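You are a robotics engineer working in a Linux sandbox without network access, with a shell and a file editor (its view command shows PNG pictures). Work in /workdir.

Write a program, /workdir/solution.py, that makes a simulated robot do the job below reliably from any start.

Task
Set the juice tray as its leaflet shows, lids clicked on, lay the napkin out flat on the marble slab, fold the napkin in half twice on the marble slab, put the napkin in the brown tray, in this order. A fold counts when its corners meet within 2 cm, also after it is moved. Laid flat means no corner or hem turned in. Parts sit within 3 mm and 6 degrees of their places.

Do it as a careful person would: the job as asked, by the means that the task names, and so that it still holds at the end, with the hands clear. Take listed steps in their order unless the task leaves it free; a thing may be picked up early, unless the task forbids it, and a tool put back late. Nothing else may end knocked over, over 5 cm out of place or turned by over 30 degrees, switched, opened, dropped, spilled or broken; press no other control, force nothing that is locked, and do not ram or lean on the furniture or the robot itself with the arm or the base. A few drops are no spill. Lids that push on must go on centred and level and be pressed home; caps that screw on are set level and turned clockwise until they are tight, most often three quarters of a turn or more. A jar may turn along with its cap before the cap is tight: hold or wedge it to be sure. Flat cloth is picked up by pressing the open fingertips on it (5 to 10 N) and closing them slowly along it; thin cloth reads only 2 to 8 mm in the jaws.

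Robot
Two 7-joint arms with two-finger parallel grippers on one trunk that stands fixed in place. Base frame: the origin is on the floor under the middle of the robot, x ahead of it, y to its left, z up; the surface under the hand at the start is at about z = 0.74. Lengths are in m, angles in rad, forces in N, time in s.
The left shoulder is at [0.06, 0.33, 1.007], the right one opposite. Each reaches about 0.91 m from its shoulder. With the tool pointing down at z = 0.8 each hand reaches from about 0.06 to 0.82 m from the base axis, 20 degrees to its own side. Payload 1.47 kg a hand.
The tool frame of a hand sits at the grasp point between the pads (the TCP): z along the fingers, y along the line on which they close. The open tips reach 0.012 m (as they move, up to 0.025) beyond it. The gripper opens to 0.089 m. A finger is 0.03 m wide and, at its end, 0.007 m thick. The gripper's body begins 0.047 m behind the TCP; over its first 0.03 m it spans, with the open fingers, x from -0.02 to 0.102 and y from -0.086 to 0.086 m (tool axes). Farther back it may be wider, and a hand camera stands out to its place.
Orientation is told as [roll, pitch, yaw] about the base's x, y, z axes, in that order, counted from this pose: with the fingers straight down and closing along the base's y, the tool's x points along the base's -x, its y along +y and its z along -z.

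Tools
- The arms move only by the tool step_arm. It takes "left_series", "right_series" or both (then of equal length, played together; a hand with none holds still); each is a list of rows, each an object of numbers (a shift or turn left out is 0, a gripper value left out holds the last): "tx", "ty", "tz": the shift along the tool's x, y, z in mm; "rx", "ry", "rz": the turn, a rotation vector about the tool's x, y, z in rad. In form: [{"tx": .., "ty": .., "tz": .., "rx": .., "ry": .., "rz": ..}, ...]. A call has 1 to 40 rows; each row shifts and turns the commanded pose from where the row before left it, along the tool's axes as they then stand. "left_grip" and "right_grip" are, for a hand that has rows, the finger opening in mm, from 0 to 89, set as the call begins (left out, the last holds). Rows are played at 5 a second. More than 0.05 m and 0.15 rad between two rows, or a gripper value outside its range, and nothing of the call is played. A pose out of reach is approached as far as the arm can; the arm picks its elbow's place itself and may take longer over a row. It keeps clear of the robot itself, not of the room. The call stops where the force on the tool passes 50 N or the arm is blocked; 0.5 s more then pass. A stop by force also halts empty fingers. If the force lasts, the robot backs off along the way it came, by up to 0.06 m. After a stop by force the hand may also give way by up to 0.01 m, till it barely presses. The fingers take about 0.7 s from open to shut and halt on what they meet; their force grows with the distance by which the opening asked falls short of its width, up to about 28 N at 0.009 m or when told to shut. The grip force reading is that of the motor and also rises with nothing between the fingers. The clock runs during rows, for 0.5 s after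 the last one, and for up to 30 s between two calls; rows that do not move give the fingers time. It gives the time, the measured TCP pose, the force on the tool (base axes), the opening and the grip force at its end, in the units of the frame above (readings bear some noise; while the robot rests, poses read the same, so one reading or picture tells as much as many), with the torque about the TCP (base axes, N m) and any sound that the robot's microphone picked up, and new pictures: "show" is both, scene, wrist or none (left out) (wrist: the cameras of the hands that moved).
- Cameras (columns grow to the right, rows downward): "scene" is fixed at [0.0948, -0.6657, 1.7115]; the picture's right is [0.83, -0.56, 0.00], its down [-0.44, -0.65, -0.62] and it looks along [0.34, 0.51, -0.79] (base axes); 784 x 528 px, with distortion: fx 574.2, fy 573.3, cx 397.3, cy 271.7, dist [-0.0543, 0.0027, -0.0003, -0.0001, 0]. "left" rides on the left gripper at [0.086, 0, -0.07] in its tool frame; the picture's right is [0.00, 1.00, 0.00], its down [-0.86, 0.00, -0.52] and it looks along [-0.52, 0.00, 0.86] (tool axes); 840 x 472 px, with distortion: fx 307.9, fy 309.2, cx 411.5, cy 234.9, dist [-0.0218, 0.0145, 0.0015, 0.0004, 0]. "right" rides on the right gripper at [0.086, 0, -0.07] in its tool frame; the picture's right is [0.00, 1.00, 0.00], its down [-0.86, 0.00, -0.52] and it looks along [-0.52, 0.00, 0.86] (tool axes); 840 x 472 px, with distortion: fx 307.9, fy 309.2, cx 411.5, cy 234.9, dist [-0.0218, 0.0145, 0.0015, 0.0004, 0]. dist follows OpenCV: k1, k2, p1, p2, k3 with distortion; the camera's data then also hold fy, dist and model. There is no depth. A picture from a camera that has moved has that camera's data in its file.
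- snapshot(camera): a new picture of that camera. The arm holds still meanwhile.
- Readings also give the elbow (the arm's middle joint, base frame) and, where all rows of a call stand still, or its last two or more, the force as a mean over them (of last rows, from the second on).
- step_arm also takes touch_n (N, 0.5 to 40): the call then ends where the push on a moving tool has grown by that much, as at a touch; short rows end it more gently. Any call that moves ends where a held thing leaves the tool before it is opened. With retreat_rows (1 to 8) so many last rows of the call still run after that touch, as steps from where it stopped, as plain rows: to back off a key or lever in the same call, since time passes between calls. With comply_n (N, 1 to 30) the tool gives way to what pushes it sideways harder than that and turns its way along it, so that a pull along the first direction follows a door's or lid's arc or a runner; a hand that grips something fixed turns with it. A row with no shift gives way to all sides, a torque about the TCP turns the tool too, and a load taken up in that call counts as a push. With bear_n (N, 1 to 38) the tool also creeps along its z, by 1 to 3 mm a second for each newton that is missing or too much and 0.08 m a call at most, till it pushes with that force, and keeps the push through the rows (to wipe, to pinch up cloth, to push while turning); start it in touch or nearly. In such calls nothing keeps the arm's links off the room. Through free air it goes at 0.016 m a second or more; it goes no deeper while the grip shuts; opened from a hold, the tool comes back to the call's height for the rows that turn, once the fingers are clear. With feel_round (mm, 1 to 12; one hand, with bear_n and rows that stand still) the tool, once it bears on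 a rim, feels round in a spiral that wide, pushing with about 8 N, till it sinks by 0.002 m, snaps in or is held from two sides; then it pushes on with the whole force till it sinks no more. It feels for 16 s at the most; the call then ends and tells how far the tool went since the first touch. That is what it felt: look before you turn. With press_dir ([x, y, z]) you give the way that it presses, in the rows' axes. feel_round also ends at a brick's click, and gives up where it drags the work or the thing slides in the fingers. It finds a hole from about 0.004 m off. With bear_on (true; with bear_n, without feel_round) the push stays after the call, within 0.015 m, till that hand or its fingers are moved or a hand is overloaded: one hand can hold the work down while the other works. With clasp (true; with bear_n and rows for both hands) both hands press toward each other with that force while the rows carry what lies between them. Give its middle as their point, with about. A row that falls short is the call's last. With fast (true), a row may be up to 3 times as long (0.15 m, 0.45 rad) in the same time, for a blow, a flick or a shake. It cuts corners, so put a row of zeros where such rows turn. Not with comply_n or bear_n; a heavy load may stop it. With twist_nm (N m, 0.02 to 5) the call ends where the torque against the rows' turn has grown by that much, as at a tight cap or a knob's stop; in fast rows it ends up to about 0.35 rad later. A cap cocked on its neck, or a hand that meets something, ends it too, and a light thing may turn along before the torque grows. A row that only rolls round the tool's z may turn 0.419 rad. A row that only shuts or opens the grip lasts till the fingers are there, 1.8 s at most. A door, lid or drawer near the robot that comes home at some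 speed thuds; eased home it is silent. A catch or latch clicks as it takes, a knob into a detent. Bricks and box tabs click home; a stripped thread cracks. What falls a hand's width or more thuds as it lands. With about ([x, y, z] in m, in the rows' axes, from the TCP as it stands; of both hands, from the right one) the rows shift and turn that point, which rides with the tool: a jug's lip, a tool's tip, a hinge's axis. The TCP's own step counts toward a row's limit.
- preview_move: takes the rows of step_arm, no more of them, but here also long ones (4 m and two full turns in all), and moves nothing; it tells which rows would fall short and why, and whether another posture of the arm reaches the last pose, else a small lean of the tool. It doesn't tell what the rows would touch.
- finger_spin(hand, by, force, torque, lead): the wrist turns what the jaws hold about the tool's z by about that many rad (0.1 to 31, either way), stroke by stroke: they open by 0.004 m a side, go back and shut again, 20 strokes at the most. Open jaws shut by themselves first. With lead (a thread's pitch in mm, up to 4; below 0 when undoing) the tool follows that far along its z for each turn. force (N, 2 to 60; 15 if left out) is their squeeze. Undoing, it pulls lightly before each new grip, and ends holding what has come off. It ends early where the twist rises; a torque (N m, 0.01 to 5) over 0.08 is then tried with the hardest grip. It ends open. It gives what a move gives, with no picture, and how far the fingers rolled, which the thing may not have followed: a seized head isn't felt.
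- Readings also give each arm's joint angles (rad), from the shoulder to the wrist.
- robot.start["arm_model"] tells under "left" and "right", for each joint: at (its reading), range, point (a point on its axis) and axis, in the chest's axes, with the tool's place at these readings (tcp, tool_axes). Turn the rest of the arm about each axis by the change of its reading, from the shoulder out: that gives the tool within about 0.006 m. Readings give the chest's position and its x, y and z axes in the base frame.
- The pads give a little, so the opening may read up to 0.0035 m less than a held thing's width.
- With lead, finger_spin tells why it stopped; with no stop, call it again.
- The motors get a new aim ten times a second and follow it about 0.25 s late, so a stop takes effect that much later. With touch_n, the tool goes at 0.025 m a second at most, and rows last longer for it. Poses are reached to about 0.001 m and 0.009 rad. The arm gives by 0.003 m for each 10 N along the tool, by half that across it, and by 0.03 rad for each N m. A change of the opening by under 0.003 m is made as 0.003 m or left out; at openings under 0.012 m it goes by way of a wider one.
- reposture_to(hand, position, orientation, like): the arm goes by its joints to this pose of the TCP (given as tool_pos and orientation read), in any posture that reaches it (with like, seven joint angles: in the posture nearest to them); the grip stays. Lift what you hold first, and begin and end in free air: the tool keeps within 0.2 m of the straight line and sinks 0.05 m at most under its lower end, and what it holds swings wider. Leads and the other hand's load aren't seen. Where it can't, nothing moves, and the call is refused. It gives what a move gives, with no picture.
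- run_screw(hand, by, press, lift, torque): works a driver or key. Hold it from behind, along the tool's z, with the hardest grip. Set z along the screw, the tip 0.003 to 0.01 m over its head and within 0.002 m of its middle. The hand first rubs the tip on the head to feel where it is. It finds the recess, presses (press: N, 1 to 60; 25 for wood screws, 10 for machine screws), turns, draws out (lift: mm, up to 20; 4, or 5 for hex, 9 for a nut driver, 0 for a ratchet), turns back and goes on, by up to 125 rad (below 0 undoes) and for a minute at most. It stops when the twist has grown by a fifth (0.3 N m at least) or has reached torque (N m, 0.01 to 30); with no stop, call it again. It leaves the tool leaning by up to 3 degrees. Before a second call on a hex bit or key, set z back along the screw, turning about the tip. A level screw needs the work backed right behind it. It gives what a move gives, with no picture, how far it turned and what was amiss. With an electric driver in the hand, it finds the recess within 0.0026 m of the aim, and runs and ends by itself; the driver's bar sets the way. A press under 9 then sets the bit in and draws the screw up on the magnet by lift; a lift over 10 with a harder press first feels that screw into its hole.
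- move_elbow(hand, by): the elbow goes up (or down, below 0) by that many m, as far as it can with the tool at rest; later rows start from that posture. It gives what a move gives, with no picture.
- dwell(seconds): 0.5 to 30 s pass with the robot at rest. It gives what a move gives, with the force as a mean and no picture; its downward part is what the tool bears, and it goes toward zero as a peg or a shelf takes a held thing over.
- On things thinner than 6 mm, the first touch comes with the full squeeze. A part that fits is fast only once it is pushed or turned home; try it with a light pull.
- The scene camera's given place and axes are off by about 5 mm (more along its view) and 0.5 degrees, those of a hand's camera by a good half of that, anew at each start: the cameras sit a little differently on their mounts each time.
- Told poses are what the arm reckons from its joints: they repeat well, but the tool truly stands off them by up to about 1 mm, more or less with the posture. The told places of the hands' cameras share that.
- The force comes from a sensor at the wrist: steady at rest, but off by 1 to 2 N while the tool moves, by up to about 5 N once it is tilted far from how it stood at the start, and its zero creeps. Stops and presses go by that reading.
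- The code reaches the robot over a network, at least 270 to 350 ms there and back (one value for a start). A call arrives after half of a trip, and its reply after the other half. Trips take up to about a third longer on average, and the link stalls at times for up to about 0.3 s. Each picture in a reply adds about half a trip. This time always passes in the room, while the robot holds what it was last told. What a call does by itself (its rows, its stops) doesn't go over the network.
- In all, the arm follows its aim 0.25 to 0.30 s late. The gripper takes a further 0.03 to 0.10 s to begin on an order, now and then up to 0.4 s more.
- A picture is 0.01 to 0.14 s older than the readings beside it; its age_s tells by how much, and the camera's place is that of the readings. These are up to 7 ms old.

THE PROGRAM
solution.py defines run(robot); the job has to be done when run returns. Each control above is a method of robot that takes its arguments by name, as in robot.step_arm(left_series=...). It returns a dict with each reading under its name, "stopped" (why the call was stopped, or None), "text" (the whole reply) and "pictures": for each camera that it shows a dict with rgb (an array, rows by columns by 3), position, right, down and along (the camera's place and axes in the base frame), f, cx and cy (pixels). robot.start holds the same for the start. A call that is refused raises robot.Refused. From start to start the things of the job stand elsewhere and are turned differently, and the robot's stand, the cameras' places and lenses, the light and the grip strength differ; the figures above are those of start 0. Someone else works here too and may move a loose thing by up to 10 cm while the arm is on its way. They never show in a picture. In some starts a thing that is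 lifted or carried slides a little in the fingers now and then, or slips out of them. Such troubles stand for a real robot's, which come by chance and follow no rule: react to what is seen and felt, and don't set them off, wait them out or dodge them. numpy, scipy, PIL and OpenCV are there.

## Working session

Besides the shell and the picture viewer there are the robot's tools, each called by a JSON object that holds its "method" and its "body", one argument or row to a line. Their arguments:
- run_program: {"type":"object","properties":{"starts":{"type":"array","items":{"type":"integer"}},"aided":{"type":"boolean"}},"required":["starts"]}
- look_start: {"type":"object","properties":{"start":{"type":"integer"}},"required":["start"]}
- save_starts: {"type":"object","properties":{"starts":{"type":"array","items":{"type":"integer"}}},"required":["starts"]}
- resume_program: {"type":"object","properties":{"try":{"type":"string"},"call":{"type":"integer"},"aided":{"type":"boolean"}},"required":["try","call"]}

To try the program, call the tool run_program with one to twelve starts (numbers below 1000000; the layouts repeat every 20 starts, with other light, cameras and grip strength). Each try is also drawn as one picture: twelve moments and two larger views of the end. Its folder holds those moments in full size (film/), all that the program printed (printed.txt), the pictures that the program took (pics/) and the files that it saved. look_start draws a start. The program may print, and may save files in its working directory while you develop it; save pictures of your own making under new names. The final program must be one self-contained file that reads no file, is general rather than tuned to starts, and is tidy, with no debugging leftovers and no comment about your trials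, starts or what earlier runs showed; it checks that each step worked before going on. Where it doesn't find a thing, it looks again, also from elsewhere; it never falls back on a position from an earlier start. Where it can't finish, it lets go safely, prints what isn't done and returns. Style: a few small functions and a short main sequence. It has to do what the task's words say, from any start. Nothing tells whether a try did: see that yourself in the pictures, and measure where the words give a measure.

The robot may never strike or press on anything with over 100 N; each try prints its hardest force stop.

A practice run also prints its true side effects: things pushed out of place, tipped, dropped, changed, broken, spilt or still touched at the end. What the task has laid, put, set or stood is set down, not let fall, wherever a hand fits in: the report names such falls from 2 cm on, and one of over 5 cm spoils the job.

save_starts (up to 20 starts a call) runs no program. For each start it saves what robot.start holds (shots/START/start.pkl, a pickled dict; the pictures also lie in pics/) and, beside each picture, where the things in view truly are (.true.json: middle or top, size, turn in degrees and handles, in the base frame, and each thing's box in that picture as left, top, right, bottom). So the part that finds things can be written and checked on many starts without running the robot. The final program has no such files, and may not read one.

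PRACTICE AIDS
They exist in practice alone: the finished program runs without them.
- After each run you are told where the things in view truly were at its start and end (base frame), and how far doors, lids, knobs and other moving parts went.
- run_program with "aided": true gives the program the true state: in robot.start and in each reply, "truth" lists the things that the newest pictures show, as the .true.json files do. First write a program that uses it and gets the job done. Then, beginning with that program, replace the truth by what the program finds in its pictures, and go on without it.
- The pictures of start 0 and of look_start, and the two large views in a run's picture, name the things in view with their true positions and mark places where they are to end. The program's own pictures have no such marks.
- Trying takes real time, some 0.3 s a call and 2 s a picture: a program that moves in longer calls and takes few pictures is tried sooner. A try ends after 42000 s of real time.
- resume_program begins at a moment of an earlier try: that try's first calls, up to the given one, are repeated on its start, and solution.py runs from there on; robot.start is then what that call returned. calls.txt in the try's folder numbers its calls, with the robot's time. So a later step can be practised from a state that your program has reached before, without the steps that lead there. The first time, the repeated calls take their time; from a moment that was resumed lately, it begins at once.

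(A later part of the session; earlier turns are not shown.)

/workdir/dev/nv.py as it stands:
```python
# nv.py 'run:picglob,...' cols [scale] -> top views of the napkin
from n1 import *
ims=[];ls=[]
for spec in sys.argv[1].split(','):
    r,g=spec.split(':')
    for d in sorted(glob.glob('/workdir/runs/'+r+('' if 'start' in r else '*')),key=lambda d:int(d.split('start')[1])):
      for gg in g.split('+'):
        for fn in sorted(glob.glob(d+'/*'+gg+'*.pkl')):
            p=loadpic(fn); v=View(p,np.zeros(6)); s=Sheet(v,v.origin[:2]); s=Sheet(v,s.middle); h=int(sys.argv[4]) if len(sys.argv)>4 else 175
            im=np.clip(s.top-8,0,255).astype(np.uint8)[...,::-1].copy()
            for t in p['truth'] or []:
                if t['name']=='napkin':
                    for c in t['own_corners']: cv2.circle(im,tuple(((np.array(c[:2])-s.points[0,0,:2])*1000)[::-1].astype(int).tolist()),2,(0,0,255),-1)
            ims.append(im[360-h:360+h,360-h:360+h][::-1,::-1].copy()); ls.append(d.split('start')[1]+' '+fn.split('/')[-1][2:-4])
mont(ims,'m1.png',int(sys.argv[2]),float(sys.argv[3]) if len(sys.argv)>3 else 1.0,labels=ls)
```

{"method": "run_program", "body": {
  "starts": [0,1,2,3,5,6,7,9,10,12,15,18],
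  "aided": true
}}

```text
start 0: the program ran to its end; ended at 563 s after 287 calls; force stops 0; side effects: none; picture: runs/045_start0/film.png
truly, at the start (base frame, m): white spice shaker middle [0.586, -0.488, 0.767], turned -118.0 degrees; green juice cup middle [0.37, -0.088, 0.782], turned 124.0 degrees; steel straw middle [0.481, -0.467, 0.82], turned -89.0 degrees; orange juice cup middle [0.328, -0.184, 0.782], turned -84.0 degrees; steel straw middle [0.525, -0.466, 0.82], turned -89.0 degrees; green cup lid middle [0.36, -0.432, 0.754], turned -97.0 degrees; orange cup lid middle [0.386, -0.344, 0.754], turned 5.0 degrees; napkin middle [0.685, 0.177, 0.759], its own corners [[0.785, 0.207, 0.744], [0.773, 0.114, 0.741], [0.644, 0.035, 0.741], [0.612, 0.262, 0.741]], 40% lying open; marble slab top [0.465, 0.125, 0.74], turned -90.0 degrees; brown tray top [0.545, -0.185, 0.746], turned -90.0 degrees; clear shot beaker middle [0.355, -0.607, 0.767], turned -90.0 degrees; clear juicing bowl middle [0.38, -0.75, 0.767], turned -90.0 degrees; black pulp beaker middle [0.355, -0.522, 0.767], turned -90.0 degrees; orange shaft seal middle [0.455, -0.635, 0.746], turned -90.0 degrees; green froth sieve middle [0.44, -0.555, 0.752], turned -90.0 degrees; white wiper cage middle [0.37, -0.905, 0.771], turned -70.0 degrees
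truly, at the end (base frame, m): white spice shaker middle [0.586, -0.488, 0.767], turned -118.0 degrees; green juice cup middle [0.37, -0.088, 0.782], turned 124.0 degrees; steel straw middle [0.481, -0.467, 0.82], turned -89.0 degrees; orange juice cup middle [0.328, -0.184, 0.782], turned -84.0 degrees; steel straw middle [0.525, -0.466, 0.82], turned -89.0 degrees; green cup lid middle [0.36, -0.432, 0.754], turned -97.0 degrees; orange cup lid middle [0.386, -0.344, 0.754], turned 5.0 degrees; napkin middle [0.468, 0.122, 0.742], its own corners [[0.581, 0.275, 0.744], [0.621, 0.009, 0.743], [0.357, -0.033, 0.745], [0.317, 0.232, 0.741]], 98% lying open; marble slab top [0.465, 0.125, 0.74], turned -90.0 degrees; brown tray top [0.545, -0.185, 0.746], turned -90.0 degrees; black pulp beaker middle [0.355, -0.522, 0.767], turned -90.0 degrees; steel straw holder middle [0.503, -0.467, 0.762], turned -89.0 degrees; brown tray middle [0.545, -0.24, 0.751], turned -90.0 degrees; green froth sieve middle [0.44, -0.555, 0.752], turned -90.0 degrees; green pusher middle [0.52, -0.56, 0.781], turned -90.0 degrees; clear shot beaker middle [0.355, -0.607, 0.767], turned -90.0 degrees

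start 1: the program crashed; ended at 114 s after 55 calls; force stops 0; side effects: blue napkin is still touched; picture: runs/045_start1/film.png
truly, at the start (base frame, m): white spice shaker middle [0.394, -0.28, 0.767], turned 161.0 degrees; green juice cup middle [0.38, 0.045, 0.782], turned -125.0 degrees; steel straw middle [0.456, -0.309, 0.82], turned -117.0 degrees; orange juice cup middle [0.398, -0.06, 0.782], turned -89.0 degrees; steel straw middle [0.496, -0.329, 0.82], turned -117.0 degrees; green cup lid middle [0.326, -0.241, 0.754], turned 178.0 degrees; orange cup lid middle [0.342, -0.15, 0.754], turned 62.0 degrees; napkin middle [0.705, 0.302, 0.756], its own corners [[0.777, 0.391, 0.746], [0.805, 0.328, 0.747], [0.748, 0.169, 0.741], [0.601, 0.333, 0.741]], 36% lying open; marble slab top [0.465, 0.275, 0.74], turned -90.0 degrees; brown tray top [0.545, -0.035, 0.746], turned -90.0 degrees; brown tray middle [0.545, -0.09, 0.751], turned -90.0 degrees; steel straw holder middle [0.476, -0.319, 0.762], turned -117.0 degrees; black pulp beaker middle [0.355, -0.372, 0.767], turned -90.0 degrees; green pusher middle [0.52, -0.41, 0.781], turned -90.0 degrees; green froth sieve middle [0.44, -0.405, 0.752], turned -90.0 degrees; clear shot beaker middle [0.355, -0.457, 0.767], turned -90.0 degrees
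truly, at the end (base frame, m): white spice shaker middle [0.394, -0.28, 0.767], turned 161.0 degrees; green juice cup middle [0.38, 0.045, 0.782], turned -125.0 degrees; steel straw middle [0.456, -0.309, 0.82], turned -117.0 degrees; orange juice cup middle [0.398, -0.06, 0.782], turned -89.0 degrees; steel straw middle [0.496, -0.329, 0.82], turned -117.0 degrees; green cup lid middle [0.326, -0.241, 0.754], turned 178.0 degrees; orange cup lid middle [0.342, -0.15, 0.754], turned 62.0 degrees; napkin middle [0.6, 0.38, 0.885], its own corners [[0.655, 0.415, 0.807], [0.556, 0.342, 0.743], [0.544, 0.307, 0.846], [0.587, 0.397, 1.002]], 20% lying open; marble slab top [0.465, 0.275, 0.74], turned -90.0 degrees; brown tray top [0.545, -0.035, 0.746], turned -90.0 degrees; brown tray middle [0.545, -0.09, 0.751], turned -90.0 degrees; leaflet middle [0.819, -0.091, 0.873], turned -81.0 degrees
Traceback (most recent call last):
  File "solution.py", line 1171, in run
    if not flatten(n): return
           ~~~~~~~^^^
  File "solution.py", line 1111, in flatten
    else: n.spread()
          ~~~~~~~~^^
  File "solution.py", line 943, in spread
    keep_cloth(rig, HANDS)
    ~~~~~~~~~~^^^^^^^^^^^^
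  File "solution.py", line 857, in keep_cloth
    keep_hold(rig, hand, 0.0005)
    ~~~~~~~~~^^^^^^^^^^^^^^^^^^^
  File "solution.py", line 636, in keep_hold
    raise Slipped
<run_path>.Slipped

start 2: the program ran to its end; ended at 259 s after 120 calls; force stops 0; side effects: none; picture: runs/045_start2/film.png
truly, at the start (base frame, m): white spice shaker middle [0.531, -0.29, 0.767], turned -88.0 degrees; green juice cup middle [0.402, -0.131, 0.782], turned -83.0 degrees; steel straw middle [0.618, -0.294, 0.82], turned -103.0 degrees; orange juice cup middle [0.4, 0.089, 0.783], turned -121.0 degrees; steel straw middle [0.661, -0.303, 0.82], turned -103.0 degrees; green cup lid middle [0.428, -0.217, 0.754], turned -95.0 degrees; orange cup lid middle [0.401, -0.297, 0.754], turned 176.0 degrees; napkin middle [0.708, 0.332, 0.756], its own corners [[0.807, 0.376, 0.754], [0.805, 0.294, 0.744], [0.66, 0.182, 0.764], [0.615, 0.416, 0.741]], 44% lying open; marble slab top [0.515, 0.275, 0.74], turned -90.0 degrees; brown tray top [0.595, -0.035, 0.746], turned -90.0 degrees; clear juicing bowl middle [0.43, -0.6, 0.767], turned -90.0 degrees; white wiper cage middle [0.42, -0.755, 0.771], turned -70.0 degrees; clear shot beaker middle [0.405, -0.457, 0.767], turned -90.0 degrees; orange shaft seal middle [0.505, -0.485, 0.746], turned -90.0 degrees; black pulp beaker middle [0.405, -0.372, 0.767], turned -90.0 degrees; red juicer base middle [0.615, -0.635, 0.805], turned -90.0 degrees
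truly, at the end (base frame, m): white spice shaker middle [0.531, -0.29, 0.767], turned -88.0 degrees; green juice cup middle [0.402, -0.131, 0.782], turned -83.0 degrees; steel straw middle [0.618, -0.294, 0.82], turned -103.0 degrees; orange juice cup middle [0.4, 0.089, 0.783], turned -121.0 degrees; steel straw middle [0.661, -0.303, 0.82], turned -103.0 degrees; green cup lid middle [0.428, -0.217, 0.754], turned -95.0 degrees; orange cup lid middle [0.401, -0.297, 0.754], turned 176.0 degrees; napkin middle [0.512, 0.412, 0.739], its own corners [[0.652, 0.542, 0.721], [0.648, 0.276, 0.741], [0.376, 0.278, 0.741], [0.379, 0.539, 0.726]], 96% lying open; marble slab top [0.515, 0.275, 0.74], turned -90.0 degrees; brown tray top [0.595, -0.035, 0.746], turned -90.0 degrees; black pulp beaker middle [0.405, -0.372, 0.767], turned -90.0 degrees; brown tray middle [0.595, -0.09, 0.751], turned -90.0 degrees; green froth sieve middle [0.49, -0.405, 0.752], turned -90.0 degrees; clear shot beaker middle [0.405, -0.457, 0.767], turned -90.0 degrees; green pusher middle [0.57, -0.41, 0.781], turned -90.0 degrees; steel straw holder middle [0.64, -0.299, 0.762], turned -103.0 degrees

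start 3: the program ran to its end; ended at 200 s after 96 calls; force stops 0; side effects: none; picture: runs/045_start3/film.png
truly, at the start (base frame, m): white spice shaker middle [0.444, -0.357, 0.767], turned -85.0 degrees; green juice cup middle [0.329, 0.044, 0.783], turned 0.0 degrees; steel straw middle [0.551, -0.393, 0.82], turned -77.0 degrees; orange juice cup middle [0.312, -0.068, 0.782], turned 84.0 degrees; steel straw middle [0.594, -0.383, 0.82], turned -77.0 degrees; green cup lid middle [0.319, -0.308, 0.754], turned 128.0 degrees; orange cup lid middle [0.317, -0.189, 0.754], turned -129.0 degrees; napkin middle [0.658, 0.247, 0.754], its own corners [[0.72, 0.298, 0.768], [0.772, 0.245, 0.742], [0.665, 0.106, 0.776], [0.551, 0.286, 0.749]], 39% lying open; marble slab top [0.415, 0.225, 0.74], turned -90.0 degrees; brown tray top [0.495, -0.085, 0.746], turned -90.0 degrees; brown tray middle [0.495, -0.14, 0.751], turned -90.0 degrees; green pusher middle [0.47, -0.46, 0.781], turned -90.0 degrees; black pulp beaker middle [0.305, -0.422, 0.767], turned -90.0 degrees; steel straw holder middle [0.573, -0.388, 0.762], turned -77.0 degrees; green froth sieve middle [0.39, -0.455, 0.752], turned -90.0 degrees; leaflet middle [0.754, -0.033, 0.873], turned -89.0 degrees
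truly, at the end (base frame, m): white spice shaker middle [0.444, -0.357, 0.767], turned -85.0 degrees; green juice cup middle [0.329, 0.044, 0.783], turned 0.0 degrees; steel straw middle [0.551, -0.393, 0.82], turned -77.0 degrees; orange juice cup middle [0.312, -0.068, 0.782], turned 84.0 degrees; steel straw middle [0.594, -0.383, 0.82], turned -77.0 degrees; green cup lid middle [0.319, -0.308, 0.754], turned 128.0 degrees; orange cup lid middle [0.317, -0.189, 0.754], turned -129.0 degrees; napkin middle [0.415, 0.288, 0.747], its own corners [[0.408, 0.303, 0.742], [0.55, 0.206, 0.741], [0.279, 0.21, 0.745], [0.415, 0.343, 0.753]], 51% lying open; marble slab top [0.415, 0.225, 0.74], turned -90.0 degrees; brown tray top [0.495, -0.085, 0.746], turned -90.0 degrees; brown tray middle [0.495, -0.14, 0.751], turned -90.0 degrees; black pulp beaker middle [0.305, -0.422, 0.767], turned -90.0 degrees; green froth sieve middle [0.39, -0.455, 0.752], turned -90.0 degrees; green pusher middle [0.47, -0.46, 0.781], turned -90.0 degrees; steel straw holder middle [0.573, -0.388, 0.762], turned -77.0 degrees; clear shot beaker middle [0.305, -0.507, 0.767], turned -90.0 degrees

start 5: the program ran to its end; ended at 264 s after 130 calls; force stops 0; side effects: none; picture: runs/045_start5/film.png
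truly, at the start (base frame, m): white spice shaker middle [0.465, -0.314, 0.767], turned 37.0 degrees; green juice cup middle [0.388, 0.086, 0.783], turned -8.0 degrees; steel straw middle [0.527, -0.324, 0.82], turned -87.0 degrees; orange juice cup middle [0.345, -0.016, 0.782], turned 60.0 degrees; steel straw middle [0.571, -0.321, 0.82], turned -87.0 degrees; green cup lid middle [0.356, -0.298, 0.754], turned 89.0 degrees; orange cup lid middle [0.373, -0.116, 0.754], turned -103.0 degrees; napkin middle [0.665, 0.306, 0.759], its own corners [[0.735, 0.372, 0.741], [0.776, 0.311, 0.741], [0.656, 0.164, 0.776], [0.558, 0.367, 0.741]], 39% lying open; marble slab top [0.465, 0.275, 0.74], turned -90.0 degrees; brown tray top [0.545, -0.035, 0.746], turned -90.0 degrees; brown tray middle [0.545, -0.09, 0.751], turned -90.0 degrees; black pulp beaker middle [0.355, -0.372, 0.767], turned -90.0 degrees; steel straw holder middle [0.549, -0.322, 0.762], turned -87.0 degrees; green pusher middle [0.52, -0.41, 0.781], turned -90.0 degrees; green froth sieve middle [0.44, -0.405, 0.752], turned -90.0 degrees; clear shot beaker middle [0.355, -0.457, 0.767], turned -90.0 degrees
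truly, at the end (base frame, m): white spice shaker middle [0.465, -0.314, 0.767], turned 37.0 degrees; green juice cup middle [0.388, 0.086, 0.783], turned -8.0 degrees; steel straw middle [0.527, -0.324, 0.82], turned -87.0 degrees; orange juice cup middle [0.345, -0.016, 0.782], turned 60.0 degrees; steel straw middle [0.571, -0.321, 0.82], turned -87.0 degrees; green cup lid middle [0.356, -0.298, 0.754], turned 89.0 degrees; orange cup lid middle [0.373, -0.116, 0.754], turned -103.0 degrees; napkin middle [0.495, 0.262, 0.742], its own corners [[0.637, 0.335, 0.742], [0.629, 0.137, 0.741], [0.356, 0.133, 0.741], [0.389, 0.402, 0.741]], 87% lying open; marble slab top [0.465, 0.275, 0.74], turned -90.0 degrees; brown tray top [0.545, -0.035, 0.746], turned -90.0 degrees; brown tray middle [0.545, -0.09, 0.751], turned -90.0 degrees; steel straw holder middle [0.549, -0.322, 0.762], turned -87.0 degrees; green pusher middle [0.52, -0.41, 0.781], turned -90.0 degrees; red feed hopper middle [0.615, -0.425, 0.76], turned -90.0 degrees

start 6: the program ran to its end; ended at 280 s after 129 calls; force stops 0; side effects: none; picture: runs/045_start6/film.png
truly, at the start (base frame, m): white spice shaker middle [0.387, -0.349, 0.767], turned -137.0 degrees; green juice cup middle [0.298, 0.041, 0.783], turned 108.0 degrees; steel straw middle [0.494, -0.344, 0.82], turned -109.0 degrees; orange juice cup middle [0.289, -0.081, 0.782], turned -117.0 degrees; steel straw middle [0.536, -0.358, 0.82], turned -109.0 degrees; green cup lid middle [0.294, -0.329, 0.754], turned -140.0 degrees; orange cup lid middle [0.327, -0.218, 0.754], turned 178.0 degrees; napkin middle [0.586, 0.253, 0.759], its own corners [[0.686, 0.294, 0.741], [0.66, 0.211, 0.741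], [0.531, 0.123, 0.742], [0.516, 0.345, 0.741]], 35% lying open; marble slab top [0.415, 0.225, 0.74], turned -90.0 degrees; brown tray top [0.495, -0.085, 0.746], turned -90.0 degrees; steel straw holder middle [0.515, -0.351, 0.762], turned -109.0 degrees; leaflet middle [0.763, -0.162, 0.873], turned -101.0 degrees; brown tray middle [0.495, -0.14, 0.751], turned -90.0 degrees; green pusher middle [0.47, -0.46, 0.781], turned -90.0 degrees; red feed hopper middle [0.565, -0.475, 0.76], turned -90.0 degrees
truly, at the end (base frame, m): white spice shaker middle [0.387, -0.349, 0.767], turned -137.0 degrees; green juice cup middle [0.298, 0.041, 0.783], turned 108.0 degrees; steel straw middle [0.494, -0.344, 0.82], turned -109.0 degrees; orange juice cup middle [0.289, -0.081, 0.782], turned -117.0 degrees; steel straw middle [0.536, -0.358, 0.82], turned -109.0 degrees; green cup lid middle [0.294, -0.329, 0.754], turned -140.0 degrees; orange cup lid middle [0.327, -0.218, 0.754], turned 178.0 degrees; napkin middle [0.435, 0.23, 0.742], its own corners [[0.578, 0.316, 0.751], [0.56, 0.089, 0.741], [0.289, 0.107, 0.741], [0.345, 0.363, 0.741]], 86% lying open; marble slab top [0.415, 0.225, 0.74], turned -90.0 degrees; brown tray top [0.495, -0.085, 0.746], turned -90.0 degrees; brown tray middle [0.495, -0.14, 0.751], turned -90.0 degrees; black pulp beaker middle [0.305, -0.422, 0.767], turned -90.0 degrees; steel straw holder middle [0.515, -0.351, 0.762], turned -109.0 degrees; green froth sieve middle [0.39, -0.455, 0.752], turned -90.0 degrees; green pusher middle [0.47, -0.46, 0.781], turned -90.0 degrees; clear shot beaker middle [0.305, -0.507, 0.767], turned -90.0 degrees

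start 7: the program ran to its end; ended at 508 s after 249 calls; force stops 0; side effects: none; picture: runs/045_start7/film.png
truly, at the start (base frame, m): white spice shaker middle [0.487, -0.423, 0.767], turned 169.0 degrees; green juice cup middle [0.209, -0.042, 0.782], turned 42.0 degrees; steel straw middle [0.387, -0.398, 0.82], turned -82.0 degrees; orange juice cup middle [0.252, -0.136, 0.782], turned -69.0 degrees; steel straw middle [0.431, -0.392, 0.82], turned -82.0 degrees; green cup lid middle [0.287, -0.329, 0.754], turned -74.0 degrees; orange cup lid middle [0.235, -0.245, 0.754], turned -88.0 degrees; napkin middle [0.519, 0.201, 0.755], its own corners [[0.593, 0.254, 0.757], [0.625, 0.206, 0.741], [0.556, 0.066, 0.747], [0.391, 0.229, 0.741]], 41% lying open; marble slab top [0.365, 0.175, 0.74], turned -90.0 degrees; brown tray top [0.445, -0.135, 0.746], turned -90.0 degrees; brown tray middle [0.445, -0.19, 0.751], turned -90.0 degrees; steel straw holder middle [0.409, -0.395, 0.762], turned -82.0 degrees; leaflet middle [0.707, -0.221, 0.873], turned -83.0 degrees; green pusher middle [0.42, -0.51, 0.781], turned -90.0 degrees; black pulp beaker middle [0.255, -0.472, 0.767], turned -90.0 degrees; green froth sieve middle [0.34, -0.505, 0.752], turned -90.0 degrees
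truly, at the end (base frame, m): white spice shaker middle [0.487, -0.423, 0.767], turned 169.0 degrees; green juice cup middle [0.209, -0.042, 0.782], turned 42.0 degrees; steel straw middle [0.387, -0.398, 0.82], turned -82.0 degrees; orange juice cup middle [0.252, -0.136, 0.782], turned -69.0 degrees; steel straw middle [0.431, -0.392, 0.82], turned -82.0 degrees; green cup lid middle [0.287, -0.329, 0.754], turned -74.0 degrees; orange cup lid middle [0.235, -0.245, 0.754], turned -88.0 degrees; napkin middle [0.367, 0.178, 0.741], its own corners [[0.479, 0.337, 0.741], [0.526, 0.067, 0.741], [0.258, 0.019, 0.744], [0.216, 0.287, 0.743]], 100% lying open; marble slab top [0.365, 0.175, 0.74], turned -90.0 degrees; brown tray top [0.445, -0.135, 0.746], turned -90.0 degrees; brown tray middle [0.445, -0.19, 0.751], turned -90.0 degrees; steel straw holder middle [0.409, -0.395, 0.762], turned -82.0 degrees; black pulp beaker middle [0.255, -0.472, 0.767], turned -90.0 degrees; green pusher middle [0.42, -0.51, 0.781], turned -90.0 degrees; green froth sieve middle [0.34, -0.505, 0.752], turned -90.0 degrees; red feed hopper middle [0.515, -0.525, 0.76], turned -90.0 degrees

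start 9: the program ran to its end; ended at 196 s after 94 calls; force stops 0; side effects: none; picture: runs/045_start9/film.png
truly, at the start (base frame, m): white spice shaker middle [0.299, -0.192, 0.767], turned -48.0 degrees; green juice cup middle [0.357, 0.044, 0.783], turned 18.0 degrees; steel straw middle [0.559, -0.375, 0.82], turned -76.0 degrees; orange juice cup middle [0.331, -0.077, 0.782], turned -60.0 degrees; steel straw middle [0.602, -0.364, 0.82], turned -76.0 degrees; green cup lid middle [0.387, -0.289, 0.754], turned -159.0 degrees; orange cup lid middle [0.374, -0.182, 0.754], turned -102.0 degrees; napkin middle [0.702, 0.231, 0.756], its own corners [[0.776, 0.314, 0.741], [0.8, 0.232, 0.741], [0.72, 0.097, 0.747], [0.593, 0.261, 0.742]], 33% lying open; marble slab top [0.465, 0.225, 0.74], turned -90.0 degrees; brown tray top [0.545, -0.085, 0.746], turned -90.0 degrees; brown tray middle [0.545, -0.14, 0.751], turned -90.0 degrees; steel straw holder middle [0.581, -0.369, 0.762], turned -76.0 degrees; green pusher middle [0.52, -0.46, 0.781], turned -90.0 degrees; black pulp beaker middle [0.355, -0.422, 0.767], turned -90.0 degrees; green froth sieve middle [0.44, -0.455, 0.752], turned -90.0 degrees; red feed hopper middle [0.615, -0.475, 0.76], turned -90.0 degrees
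truly, at the end (base frame, m): white spice shaker middle [0.299, -0.192, 0.767], turned -48.0 degrees; green juice cup middle [0.357, 0.044, 0.783], turned 18.0 degrees; orange juice cup middle [0.331, -0.077, 0.782], turned -60.0 degrees; green cup lid middle [0.387, -0.289, 0.754], turned -159.0 degrees; orange cup lid middle [0.374, -0.182, 0.754], turned -102.0 degrees; napkin middle [0.453, 0.301, 0.745], its own corners [[0.565, 0.223, 0.742], [0.582, 0.222, 0.741], [0.309, 0.232, 0.745], [0.431, 0.361, 0.758]], 50% lying open; marble slab top [0.465, 0.225, 0.74], turned -90.0 degrees; brown tray top [0.545, -0.085, 0.746], turned -90.0 degrees; black pulp beaker middle [0.355, -0.422, 0.767], turned -90.0 degrees; brown tray middle [0.545, -0.14, 0.751], turned -90.0 degrees; green froth sieve middle [0.44, -0.455, 0.752], turned -90.0 degrees; steel straw holder middle [0.581, -0.369, 0.762], turned -76.0 degrees; clear shot beaker middle [0.355, -0.507, 0.767], turned -90.0 degrees

start 10: the program ran to its end; ended at 298 s after 136 calls; force stops 0; side effects: none; picture: runs/045_start10/film.png
truly, at the start (base frame, m): white spice shaker middle [0.614, -0.407, 0.767], turned -146.0 degrees; green juice cup middle [0.427, -0.007, 0.783], turned -180.0 degrees; steel straw middle [0.504, -0.43, 0.82], turned -72.0 degrees; orange juice cup middle [0.336, -0.054, 0.782], turned 54.0 degrees; steel straw middle [0.546, -0.416, 0.82], turned -72.0 degrees; green cup lid middle [0.423, -0.333, 0.754], turned -64.0 degrees; orange cup lid middle [0.404, -0.236, 0.754], turned -113.0 degrees; napkin middle [0.723, 0.229, 0.756], its own corners [[0.825, 0.267, 0.741], [0.819, 0.181, 0.742], [0.633, 0.101, 0.769], [0.68, 0.334,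 0.741]], 40% lying open; marble slab top [0.515, 0.175, 0.74], turned -90.0 degrees; brown tray top [0.595, -0.135, 0.746], turned -90.0 degrees; clear shot beaker middle [0.405, -0.557, 0.767], turned -90.0 degrees; clear juicing bowl middle [0.43, -0.7, 0.767], turned -90.0 degrees; black pulp beaker middle [0.405, -0.472, 0.767], turned -90.0 degrees; white wiper cage middle [0.42, -0.855, 0.771], turned -70.0 degrees; orange shaft seal middle [0.505, -0.585, 0.746], turned -90.0 degrees; green froth sieve middle [0.49, -0.505, 0.752], turned -90.0 degrees
truly, at the end (base frame, m): white spice shaker middle [0.614, -0.407, 0.767], turned -146.0 degrees; green juice cup middle [0.433, -0.051, 0.765], turned -67.0 degrees; steel straw middle [0.504, -0.43, 0.82], turned -72.0 degrees; orange juice cup middle [0.336, -0.054, 0.782], turned 54.0 degrees; steel straw middle [0.546, -0.416, 0.82], turned -72.0 degrees; green cup lid middle [0.423, -0.333, 0.754], turned -64.0 degrees; orange cup lid middle [0.404, -0.236, 0.754], turned -113.0 degrees; napkin middle [0.541, 0.178, 0.743], its own corners [[0.716, 0.232, 0.741], [0.582, -0.006, 0.745], [0.489, 0.087, 0.746], [0.471, 0.334, 0.743]], 81% lying open; marble slab top [0.515, 0.175, 0.74], turned -90.0 degrees; brown tray top [0.595, -0.135, 0.746], turned -90.0 degrees; black pulp beaker middle [0.405, -0.472, 0.767], turned -90.0 degrees; steel straw holder middle [0.525, -0.423, 0.762], turned -72.0 degrees; brown tray middle [0.595, -0.19, 0.751], turned -90.0 degrees; green froth sieve middle [0.49, -0.505, 0.752], turned -90.0 degrees; green pusher middle [0.57, -0.51, 0.781], turned -90.0 degrees; leaflet middle [0.859, -0.087, 0.873], turned -94.0 degrees

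start 12: the program ran to its end; ended at 272 s after 126 calls; force stops 0; side effects: none; picture: runs/045_start12/film.png
truly, at the start (base frame, m): white spice shaker middle [0.356, -0.357, 0.767], turned -60.0 degrees; green juice cup middle [0.335, 0.039, 0.783], turned 72.0 degrees; steel straw middle [0.445, -0.33, 0.82], turned -114.0 degrees; orange juice cup middle [0.334, -0.077, 0.782], turned -90.0 degrees; steel straw middle [0.486, -0.348, 0.82], turned -114.0 degrees; green cup lid middle [0.354, -0.274, 0.754], turned -89.0 degrees; orange cup lid middle [0.33, -0.191, 0.754], turned -11.0 degrees; napkin middle [0.638, 0.246, 0.759], its own corners [[0.727, 0.285, 0.742], [0.708, 0.188, 0.741], [0.585, 0.112, 0.763], [0.561, 0.339, 0.741]], 39% lying open; marble slab top [0.465, 0.225, 0.74], turned -90.0 degrees; brown tray top [0.515, -0.064, 0.746], turned -89.0 degrees; steel straw holder middle [0.466, -0.339, 0.762], turned -114.0 degrees; brown tray middle [0.516, -0.119, 0.751], turned -89.0 degrees; black pulp beaker middle [0.355, -0.422, 0.767], turned -90.0 degrees; green pusher middle [0.52, -0.46, 0.781], turned -90.0 degrees; green froth sieve middle [0.44, -0.455, 0.752], turned -90.0 degrees; clear shot beaker middle [0.355, -0.507, 0.767], turned -90.0 degrees
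truly, at the end (base frame, m): white spice shaker middle [0.356, -0.357, 0.767], turned -60.0 degrees; green juice cup middle [0.335, 0.039, 0.783], turned 72.0 degrees; steel straw middle [0.445, -0.33, 0.82], turned -114.0 degrees; orange juice cup middle [0.334, -0.077, 0.782], turned -90.0 degrees; steel straw middle [0.486, -0.348, 0.82], turned -114.0 degrees; green cup lid middle [0.354, -0.274, 0.754], turned -89.0 degrees; orange cup lid middle [0.33, -0.191, 0.754], turned -11.0 degrees; napkin middle [0.489, 0.227, 0.742], its own corners [[0.636, 0.358, 0.741], [0.618, 0.084, 0.741], [0.379, 0.104, 0.741], [0.364, 0.363, 0.744]], 97% lying open; marble slab top [0.465, 0.225, 0.74], turned -90.0 degrees; brown tray top [0.515, -0.064, 0.746], turned -89.0 degrees; steel straw holder middle [0.466, -0.339, 0.762], turned -114.0 degrees; black pulp beaker middle [0.355, -0.422, 0.767], turned -90.0 degrees; brown tray middle [0.516, -0.119, 0.751], turned -89.0 degrees; green froth sieve middle [0.44, -0.455, 0.752], turned -90.0 degrees; green pusher middle [0.52, -0.46, 0.781], turned -90.0 degrees; clear shot beaker middle [0.355, -0.507, 0.767], turned -90.0 degrees

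start 15: the program crashed; ended at 108 s after 52 calls; force stops 0; side effects: blue napkin is still touched; picture: runs/045_start15/film.png
truly, at the start (base frame, m): white spice shaker middle [0.505, -0.441, 0.767], turned 113.0 degrees; green juice cup middle [0.383, -0.034, 0.782], turned -99.0 degrees; steel straw middle [0.601, -0.429, 0.82], turned -82.0 degrees; orange juice cup middle [0.399, -0.115, 0.782], turned 3.0 degrees; steel straw middle [0.645, -0.423, 0.82], turned -82.0 degrees; green cup lid middle [0.423, -0.346, 0.754], turned -79.0 degrees; orange cup lid middle [0.414, -0.206, 0.754], turned 169.0 degrees; napkin middle [0.783, 0.226, 0.756], its own corners [[0.875, 0.277, 0.749], [0.891, 0.218, 0.754], [0.746, 0.089, 0.783], [0.693, 0.288, 0.741]], 38% lying open; marble slab top [0.515, 0.175, 0.74], turned -90.0 degrees; brown tray top [0.595, -0.135, 0.746], turned -90.0 degrees; clear shot beaker middle [0.405, -0.557, 0.767], turned -90.0 degrees; clear juicing bowl middle [0.43, -0.7, 0.767], turned -90.0 degrees; black pulp beaker middle [0.405, -0.472, 0.767], turned -90.0 degrees; white wiper cage middle [0.42, -0.855, 0.771], turned -70.0 degrees; orange shaft seal middle [0.505, -0.585, 0.746], turned -90.0 degrees; green froth sieve middle [0.49, -0.505, 0.752], turned -90.0 degrees
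truly, at the end (base frame, m): green juice cup middle [0.383, -0.034, 0.782], turned -99.0 degrees; steel straw middle [0.601, -0.429, 0.82], turned -82.0 degrees; orange juice cup middle [0.399, -0.115, 0.782], turned 3.0 degrees; steel straw middle [0.645, -0.423, 0.82], turned -82.0 degrees; green cup lid middle [0.423, -0.346, 0.754], turned -79.0 degrees; orange cup lid middle [0.414, -0.206, 0.754], turned 169.0 degrees; napkin middle [0.517, 0.287, 0.783], its own corners [[0.572, 0.396, 0.741], [0.615, 0.212, 0.741], [0.438, 0.282, 0.741], [0.469, 0.346, 0.835]], 34% lying open; marble slab top [0.515, 0.175, 0.74], turned -90.0 degrees; brown tray top [0.595, -0.135, 0.746], turned -90.0 degrees; brown tray middle [0.595, -0.19, 0.751], turned -90.0 degrees; leaflet middle [0.881, -0.091, 0.873], turned -92.0 degrees
Traceback (most recent call last):
  File "solution.py", line 1171, in run
    if not flatten(n): return
           ~~~~~~~^^^
  File "solution.py", line 1111, in flatten
    else: n.spread()
          ~~~~~~~~^^
  File "solution.py", line 943, in spread
    keep_cloth(rig, HANDS)
    ~~~~~~~~~~^^^^^^^^^^^^
  File "solution.py", line 857, in keep_cloth
    keep_hold(rig, hand, 0.0005)
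    ~~~~~~~~~^^^^^^^^^^^^^^^^^^^
  File "solution.py", line 636, in keep_hold
    raise Slipped
<run_path>.Slipped

start 18: the program ran to its end; ended at 443 s after 216 calls; force stops 0; side effects: none; picture: runs/045_start18/film.png
truly, at the start (base frame, m): white spice shaker middle [0.394, -0.34, 0.767], turned -109.0 degrees; green juice cup middle [0.386, -0.02, 0.782], turned -177.0 degrees; steel straw middle [0.623, -0.357, 0.82], turned -74.0 degrees; orange juice cup middle [0.323, -0.103, 0.782], turned -36.0 degrees; steel straw middle [0.665, -0.344, 0.82], turned -74.0 degrees; green cup lid middle [0.37, -0.275, 0.754], turned -92.0 degrees; orange cup lid middle [0.38, -0.187, 0.754], turned -86.0 degrees; napkin middle [0.673, 0.25, 0.756], its own corners [[0.755, 0.307, 0.764], [0.781, 0.234, 0.741], [0.701, 0.109, 0.746], [0.562, 0.29, 0.741]], 39% lying open; marble slab top [0.465, 0.225, 0.74], turned -90.0 degrees; brown tray top [0.545, -0.085, 0.746], turned -90.0 degrees; clear juicing bowl middle [0.38, -0.65, 0.767], turned -90.0 degrees; clear shot beaker middle [0.355, -0.507, 0.767], turned -90.0 degrees; white wiper cage middle [0.37, -0.805, 0.771], turned -70.0 degrees; orange shaft seal middle [0.455, -0.535, 0.746], turned -90.0 degrees; black pulp beaker middle [0.355, -0.422, 0.767], turned -90.0 degrees; green froth sieve middle [0.44, -0.455, 0.752], turned -90.0 degrees
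truly, at the end (base frame, m): white spice shaker middle [0.394, -0.34, 0.767], turned -109.0 degrees; green juice cup middle [0.386, -0.02, 0.782], turned -177.0 degrees; steel straw middle [0.623, -0.357, 0.82], turned -74.0 degrees; orange juice cup middle [0.323, -0.103, 0.782], turned -36.0 degrees; steel straw middle [0.665, -0.344, 0.82], turned -74.0 degrees; green cup lid middle [0.37, -0.275, 0.754], turned -92.0 degrees; orange cup lid middle [0.38, -0.187, 0.754], turned -86.0 degrees; napkin middle [0.479, 0.215, 0.742], its own corners [[0.596, 0.369, 0.741], [0.628, 0.099, 0.741], [0.366, 0.063, 0.743], [0.336, 0.329, 0.742]], 97% lying open; marble slab top [0.465, 0.225, 0.74], turned -90.0 degrees; brown tray top [0.545, -0.085, 0.746], turned -90.0 degrees; brown tray middle [0.545, -0.14, 0.751], turned -90.0 degrees; green pusher middle [0.52, -0.46, 0.781], turned -90.0 degrees; steel straw holder middle [0.644, -0.35, 0.762], turned -74.0 degrees; red feed hopper middle [0.615, -0.475, 0.76], turned -90.0 degrees
```

```bash
cd /workdir; python dev/sm.py 045 | cut -c1-330
```

```text
== 0  p12 0.35 (o0.4 h61)
 lay_flat L0.18 p13 0.61 (o0.54 h63) R0.11 hang 2.4/1.9 p15 0.77 (o0.8 h25)
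 lay_flat p16 0.84 (o0.87 h21)
 lay_flat p17 0.85 [238,267,250,244] (o0.87 h20)
 lay_flat p18 0.89 [231,270,264,254] (o0.9 h21)
 lay_flat p19 0.94 [263,271,263,254] (o0.94 h20)
 lay_flat p20 0.97 [265,270,264,266] (o0.99 h12)
 pinch [80,28]  l w2.7 [94,96] r w2.4 [98,110] p23 0.92 [266,277] (o0.94 h16) p24 0.96 [273,276] (o0.98 h10)
 pinch [60,12]  l w2.4 [95,111] r w1.9 [99,115] p27 0.95 [273,273] (o0.96 h10) p28 0.96 [274,276] (o0.98 h7)
 pinch [50,50]  l w1.9 [91,111] r w1.9 [115,111] p31 0.93 [270,273] (o0.95 h19) p32 0.97 [273,276] (o0.99 h9)
 pinch [70,18]  l w1.9 [95,96] r w2.4 [98,113] p35 0.94 [266,278] (o0.96 h16) p36 0.97 [274,274] (o0.98 h7)
 pinch [60,28]  l w1.9 [97,110] r w3.2 [99,113] p39 0.89 [260,273] (o0.91 h17) p40 0.96 [272,275] (o0.98 h9)
 pinch [40,28]  l w1.9 [111,114] r w1.9 [115,116] p43 0.96 [271,274] (o0.98 h8)
== 1  p13 0.33 (o0.36 h64)
 lay_flat L0.17 p14 0.74 (o0.75 h74) R0.07 hang 2.1/0.0 !1
== 2  p12 0.40 (o0.44 h57)
 lay_flat L0.29 p13 0.69 (o0.73 h71) R0.06 hang 1.9/1.9 p14 0.94 [263,261,241,232] (o0.96 h15)
 lay_flat p15 0.97 [267,265,252,262] (o0.99 h8)
 lay_flat p16 0.97 [269,266,250,264] (o1.0 h8)
 lay_flat p17 0.98 [266,268,264,267] (o0.99 h6)
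 jut p18 0.88 [276,249] (o0.96 h6)
 page l:w0.0,g21 top 0.11 [[652,542,-19],[648,276,1],[376,278,1],[379,539,-14]] [[652,542,-19],[648,276,1],[376,278,1],[379,539,-14]] [[652,542,-19],[648,276,1],[376,278,1],[379,539,-14]] p22 0.87 [275,245] (o0.96 h6) !1
== 3  p12 0.36 (o0.39 h46)
 lay_flat L0.19 p13 0.81 (o0.78 h71) R0.02 hang 2.0/2.0 p14 0.87 [263,256,226,260] (o0.89 h28)
 lay_flat p15 0.96 [267,266,258,264] (o0.98 h9)
 jut p16 0.89 [272,263] (o0.94 h13)
 page l:w1.6,g25 top 0.075 [[528,482,62],[552,227,1],[283,229,6],[346,461,1]] [[412,357,3],[552,227,1],[283,229,6],[411,377,1]] [[409,306,2],[550,206,1],[279,210,5],[415,342,13]] p20 0.52 [272,165] (o0.51 h38)
== 5  p12 0.36 (o0.39 h66)
 lay_flat L0.28 p13 0.68 (o0.63 h70) R0.07 hang 2.0/2.0 p14 0.83 (o0.84 h35)
 lay_flat p15 0.84 (o0.86 h34)
 lay_flat p16 0.85 [227,265,260,246] (o0.87 h28)
 lay_flat p17 0.86 [225,267,264,250] (o0.89 h15)
 lay_flat p18 0.86 [229,267,265,247] (o0.89 h18)
 lay_flat p19 0.86 [228,267,266,248] (o0.89 h18)
 lay_flat p20 0.85 [224,268,265,248] (o0.87 h15)
== 6  p13 0.30 (o0.35 h67)
 lay_flat L0.16 p14 0.72 (o0.75 h65) R0.06 hang 2.1/2.1 p15 0.82 (o0.85 h42)
 lay_flat p16 0.83 (o0.85 h27)
 lay_flat p17 0.82 (o0.85 h27)
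 lay_flat p18 0.83 (o0.84 h12)
 lay_flat p19 0.82 (o0.87 h15)
 lay_flat p20 0.82 (o0.85 h13)
 lay_flat p21 0.83 (o0.86 h16)
== 7  p13 0.37 (o0.41 h50)
 lay_flat L0.13 p14 0.80 (o0.75 h68) R0.02 hang 2.1/0.8 p15 0.93 [259,263,250,230] (o0.96 h14)
 lay_flat p16 0.96 [270,264,256,259] (o0.98 h9)
 pinch [60,28]  l w2.1 [98,109] r w2.3 [99,95] p19 0.91 [268,276] (o0.94 h14) p20 0.95 [276,273] (o0.97 h10)
 pinch [40,28]  l w2.1 [114,106] r w2.1 [115,112] p23 0.96 [276,273] (o0.98 h12)
 pinch [80,28]  l w2.1 [98,92] r w2.3 [97,94] p26 0.90 [259,280] (o0.92 h21) p27 0.97 [272,278] (o0.99 h10)
 pinch [60,12]  l w2.1 [101,108] r w2.1 [100,113] p30 0.91 [257,276] (o0.93 h17) p31 0.97 [274,276] (o0.99 h8)
 pinch [50,50]  l w2.1 [100,109] r w2.1 [114,112] p34 0.92 [268,280] (o0.95 h17) p35 0.97 [276,275] (o0.99 h9)
 pinch [70,18]  l w2.1 [99,109] r w2.1 [100,96] p38 0.95 [270,275] (o0.97 h14) p39 0.98 [274,276] (o1.0 h7)
== 9  p13 0.29 (o0.33 h63)
 lay_flat L0.2 p14 0.79 (o0.78 h62) R0.12 hang 2.0/2.0 p15 0.96 [264,266,255,263] (o0.99 h10)
 jut p16 0.93 [272,274] (o0.97 h10)
 jut p17 0.87 [270,265] (o0.94 h11)
 page l:w1.7,g28 top 0.04 [[565,380,8],[581,221,1],[309,237,5],[374,484,-8]] [[561,257,2],[582,222,1],[308,234,5],[412,404,1]] [[565,223,2],[582,222,1],[309,232,5],[430,363,19]] p21 0.50 [273,154] (o0.5 h52)
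== 10  p12 0.38 (o0.4 h60)
 lay_flat L0.08 p13 0.63 (o0.62 h68) R1.05 hang 2.3/2.3 p15 0.74 (o0.76 h29)
 lay_flat p16 0.78 (o0.81 h25)
 lay_flat p17 0.78 (o0.81 h25)
 lay_flat p18 0.79 (o0.81 h25)
 lay_flat p19 0.78 (o0.81 h25)
 lay_flat p20 0.79 (o0.81 h27)
 lay_flat p21 0.79 (o0.81 h27)
== 12  p12 0.35 (o0.39 h69)
 lay_flat L0.15 p13 0.79 (o0.76 h62) R0.04 hang 1.9/1.9 p14 0.88 [265,236,264,217] (o0.9 h20)
 lay_flat p15 0.92 [267,245,250,261] (o0.94 h20)
 lay_flat p16 0.93 [268,245,251,259] (o0.96 h18)
 lay_flat p17 0.93 [265,248,264,264] (o0.94 h16)
 lay_flat p18 0.94 [270,249,259,265] (o0.97 h17)
 lay_flat p19 0.93 [267,248,263,265] (o0.95 h15)
 lay_flat p20 0.95 [270,249,261,266] (o0.97 h16)
== 15  p12 0.35 (o0.38 h61)
 lay_flat L0.05 p13 0.60 (o0.57 h75) R0.01 hang 2.3/0.0 !1
== 18  p12 0.35 (o0.39 h56)
 lay_flat L0.38 p13 0.91 [263,199,318,206] (o0.87 h75) R0.06 hang 2.5/1.9 p14 0.86 [262,257,271,200] (o0.88 h34)
 lay_flat p15 0.96 [267,265,256,257] (o0.98 h12)
 pinch [40,28]  l w1.9 [115,108] r w1.9 [118,113] p18 0.94 [271,273] (o0.95 h13) p19 0.97 [274,273] (o0.99 h11)
 pinch [80,28]  l w1.9 [100,93] r w1.9 [102,93] p22 0.91 [258,281] (o0.93 h16) p23 0.98 [275,276] (o1.0 h9)
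 pinch [60,12]  l w1.9 [101,110] r w1.9 [113,112] p26 0.96 [271,277] (o0.98 h10)
 pinch [50,50]  l w1.9 [114,110] r w1.9 [118,116] p29 0.97 [273,275] (o0.99 h9)
 pinch [70,18]  l w1.9 [90,92] r w2.5 [96,110] p32 0.91 [268,278] (o0.93 h18) p33 0.96 [273,275] (o0.98 h9)
 pinch [60,28]  l w1.9 [98,111] r w1.9 [99,110] p36 0.95 [270,276] (o0.97 h11)
```

```bash
cd /workdir/dev; python nv.py 045_start0:p013+p015+p018,045_start5:p013+p014+p020,045_start6:p014+p015+p021,045_start10:p013+p015+p021,045_start12:p013+p014+p020,045_start1:p014,045_start15:p013,045_start7:p014 6 0.72 185
```

```text
(no output)
```

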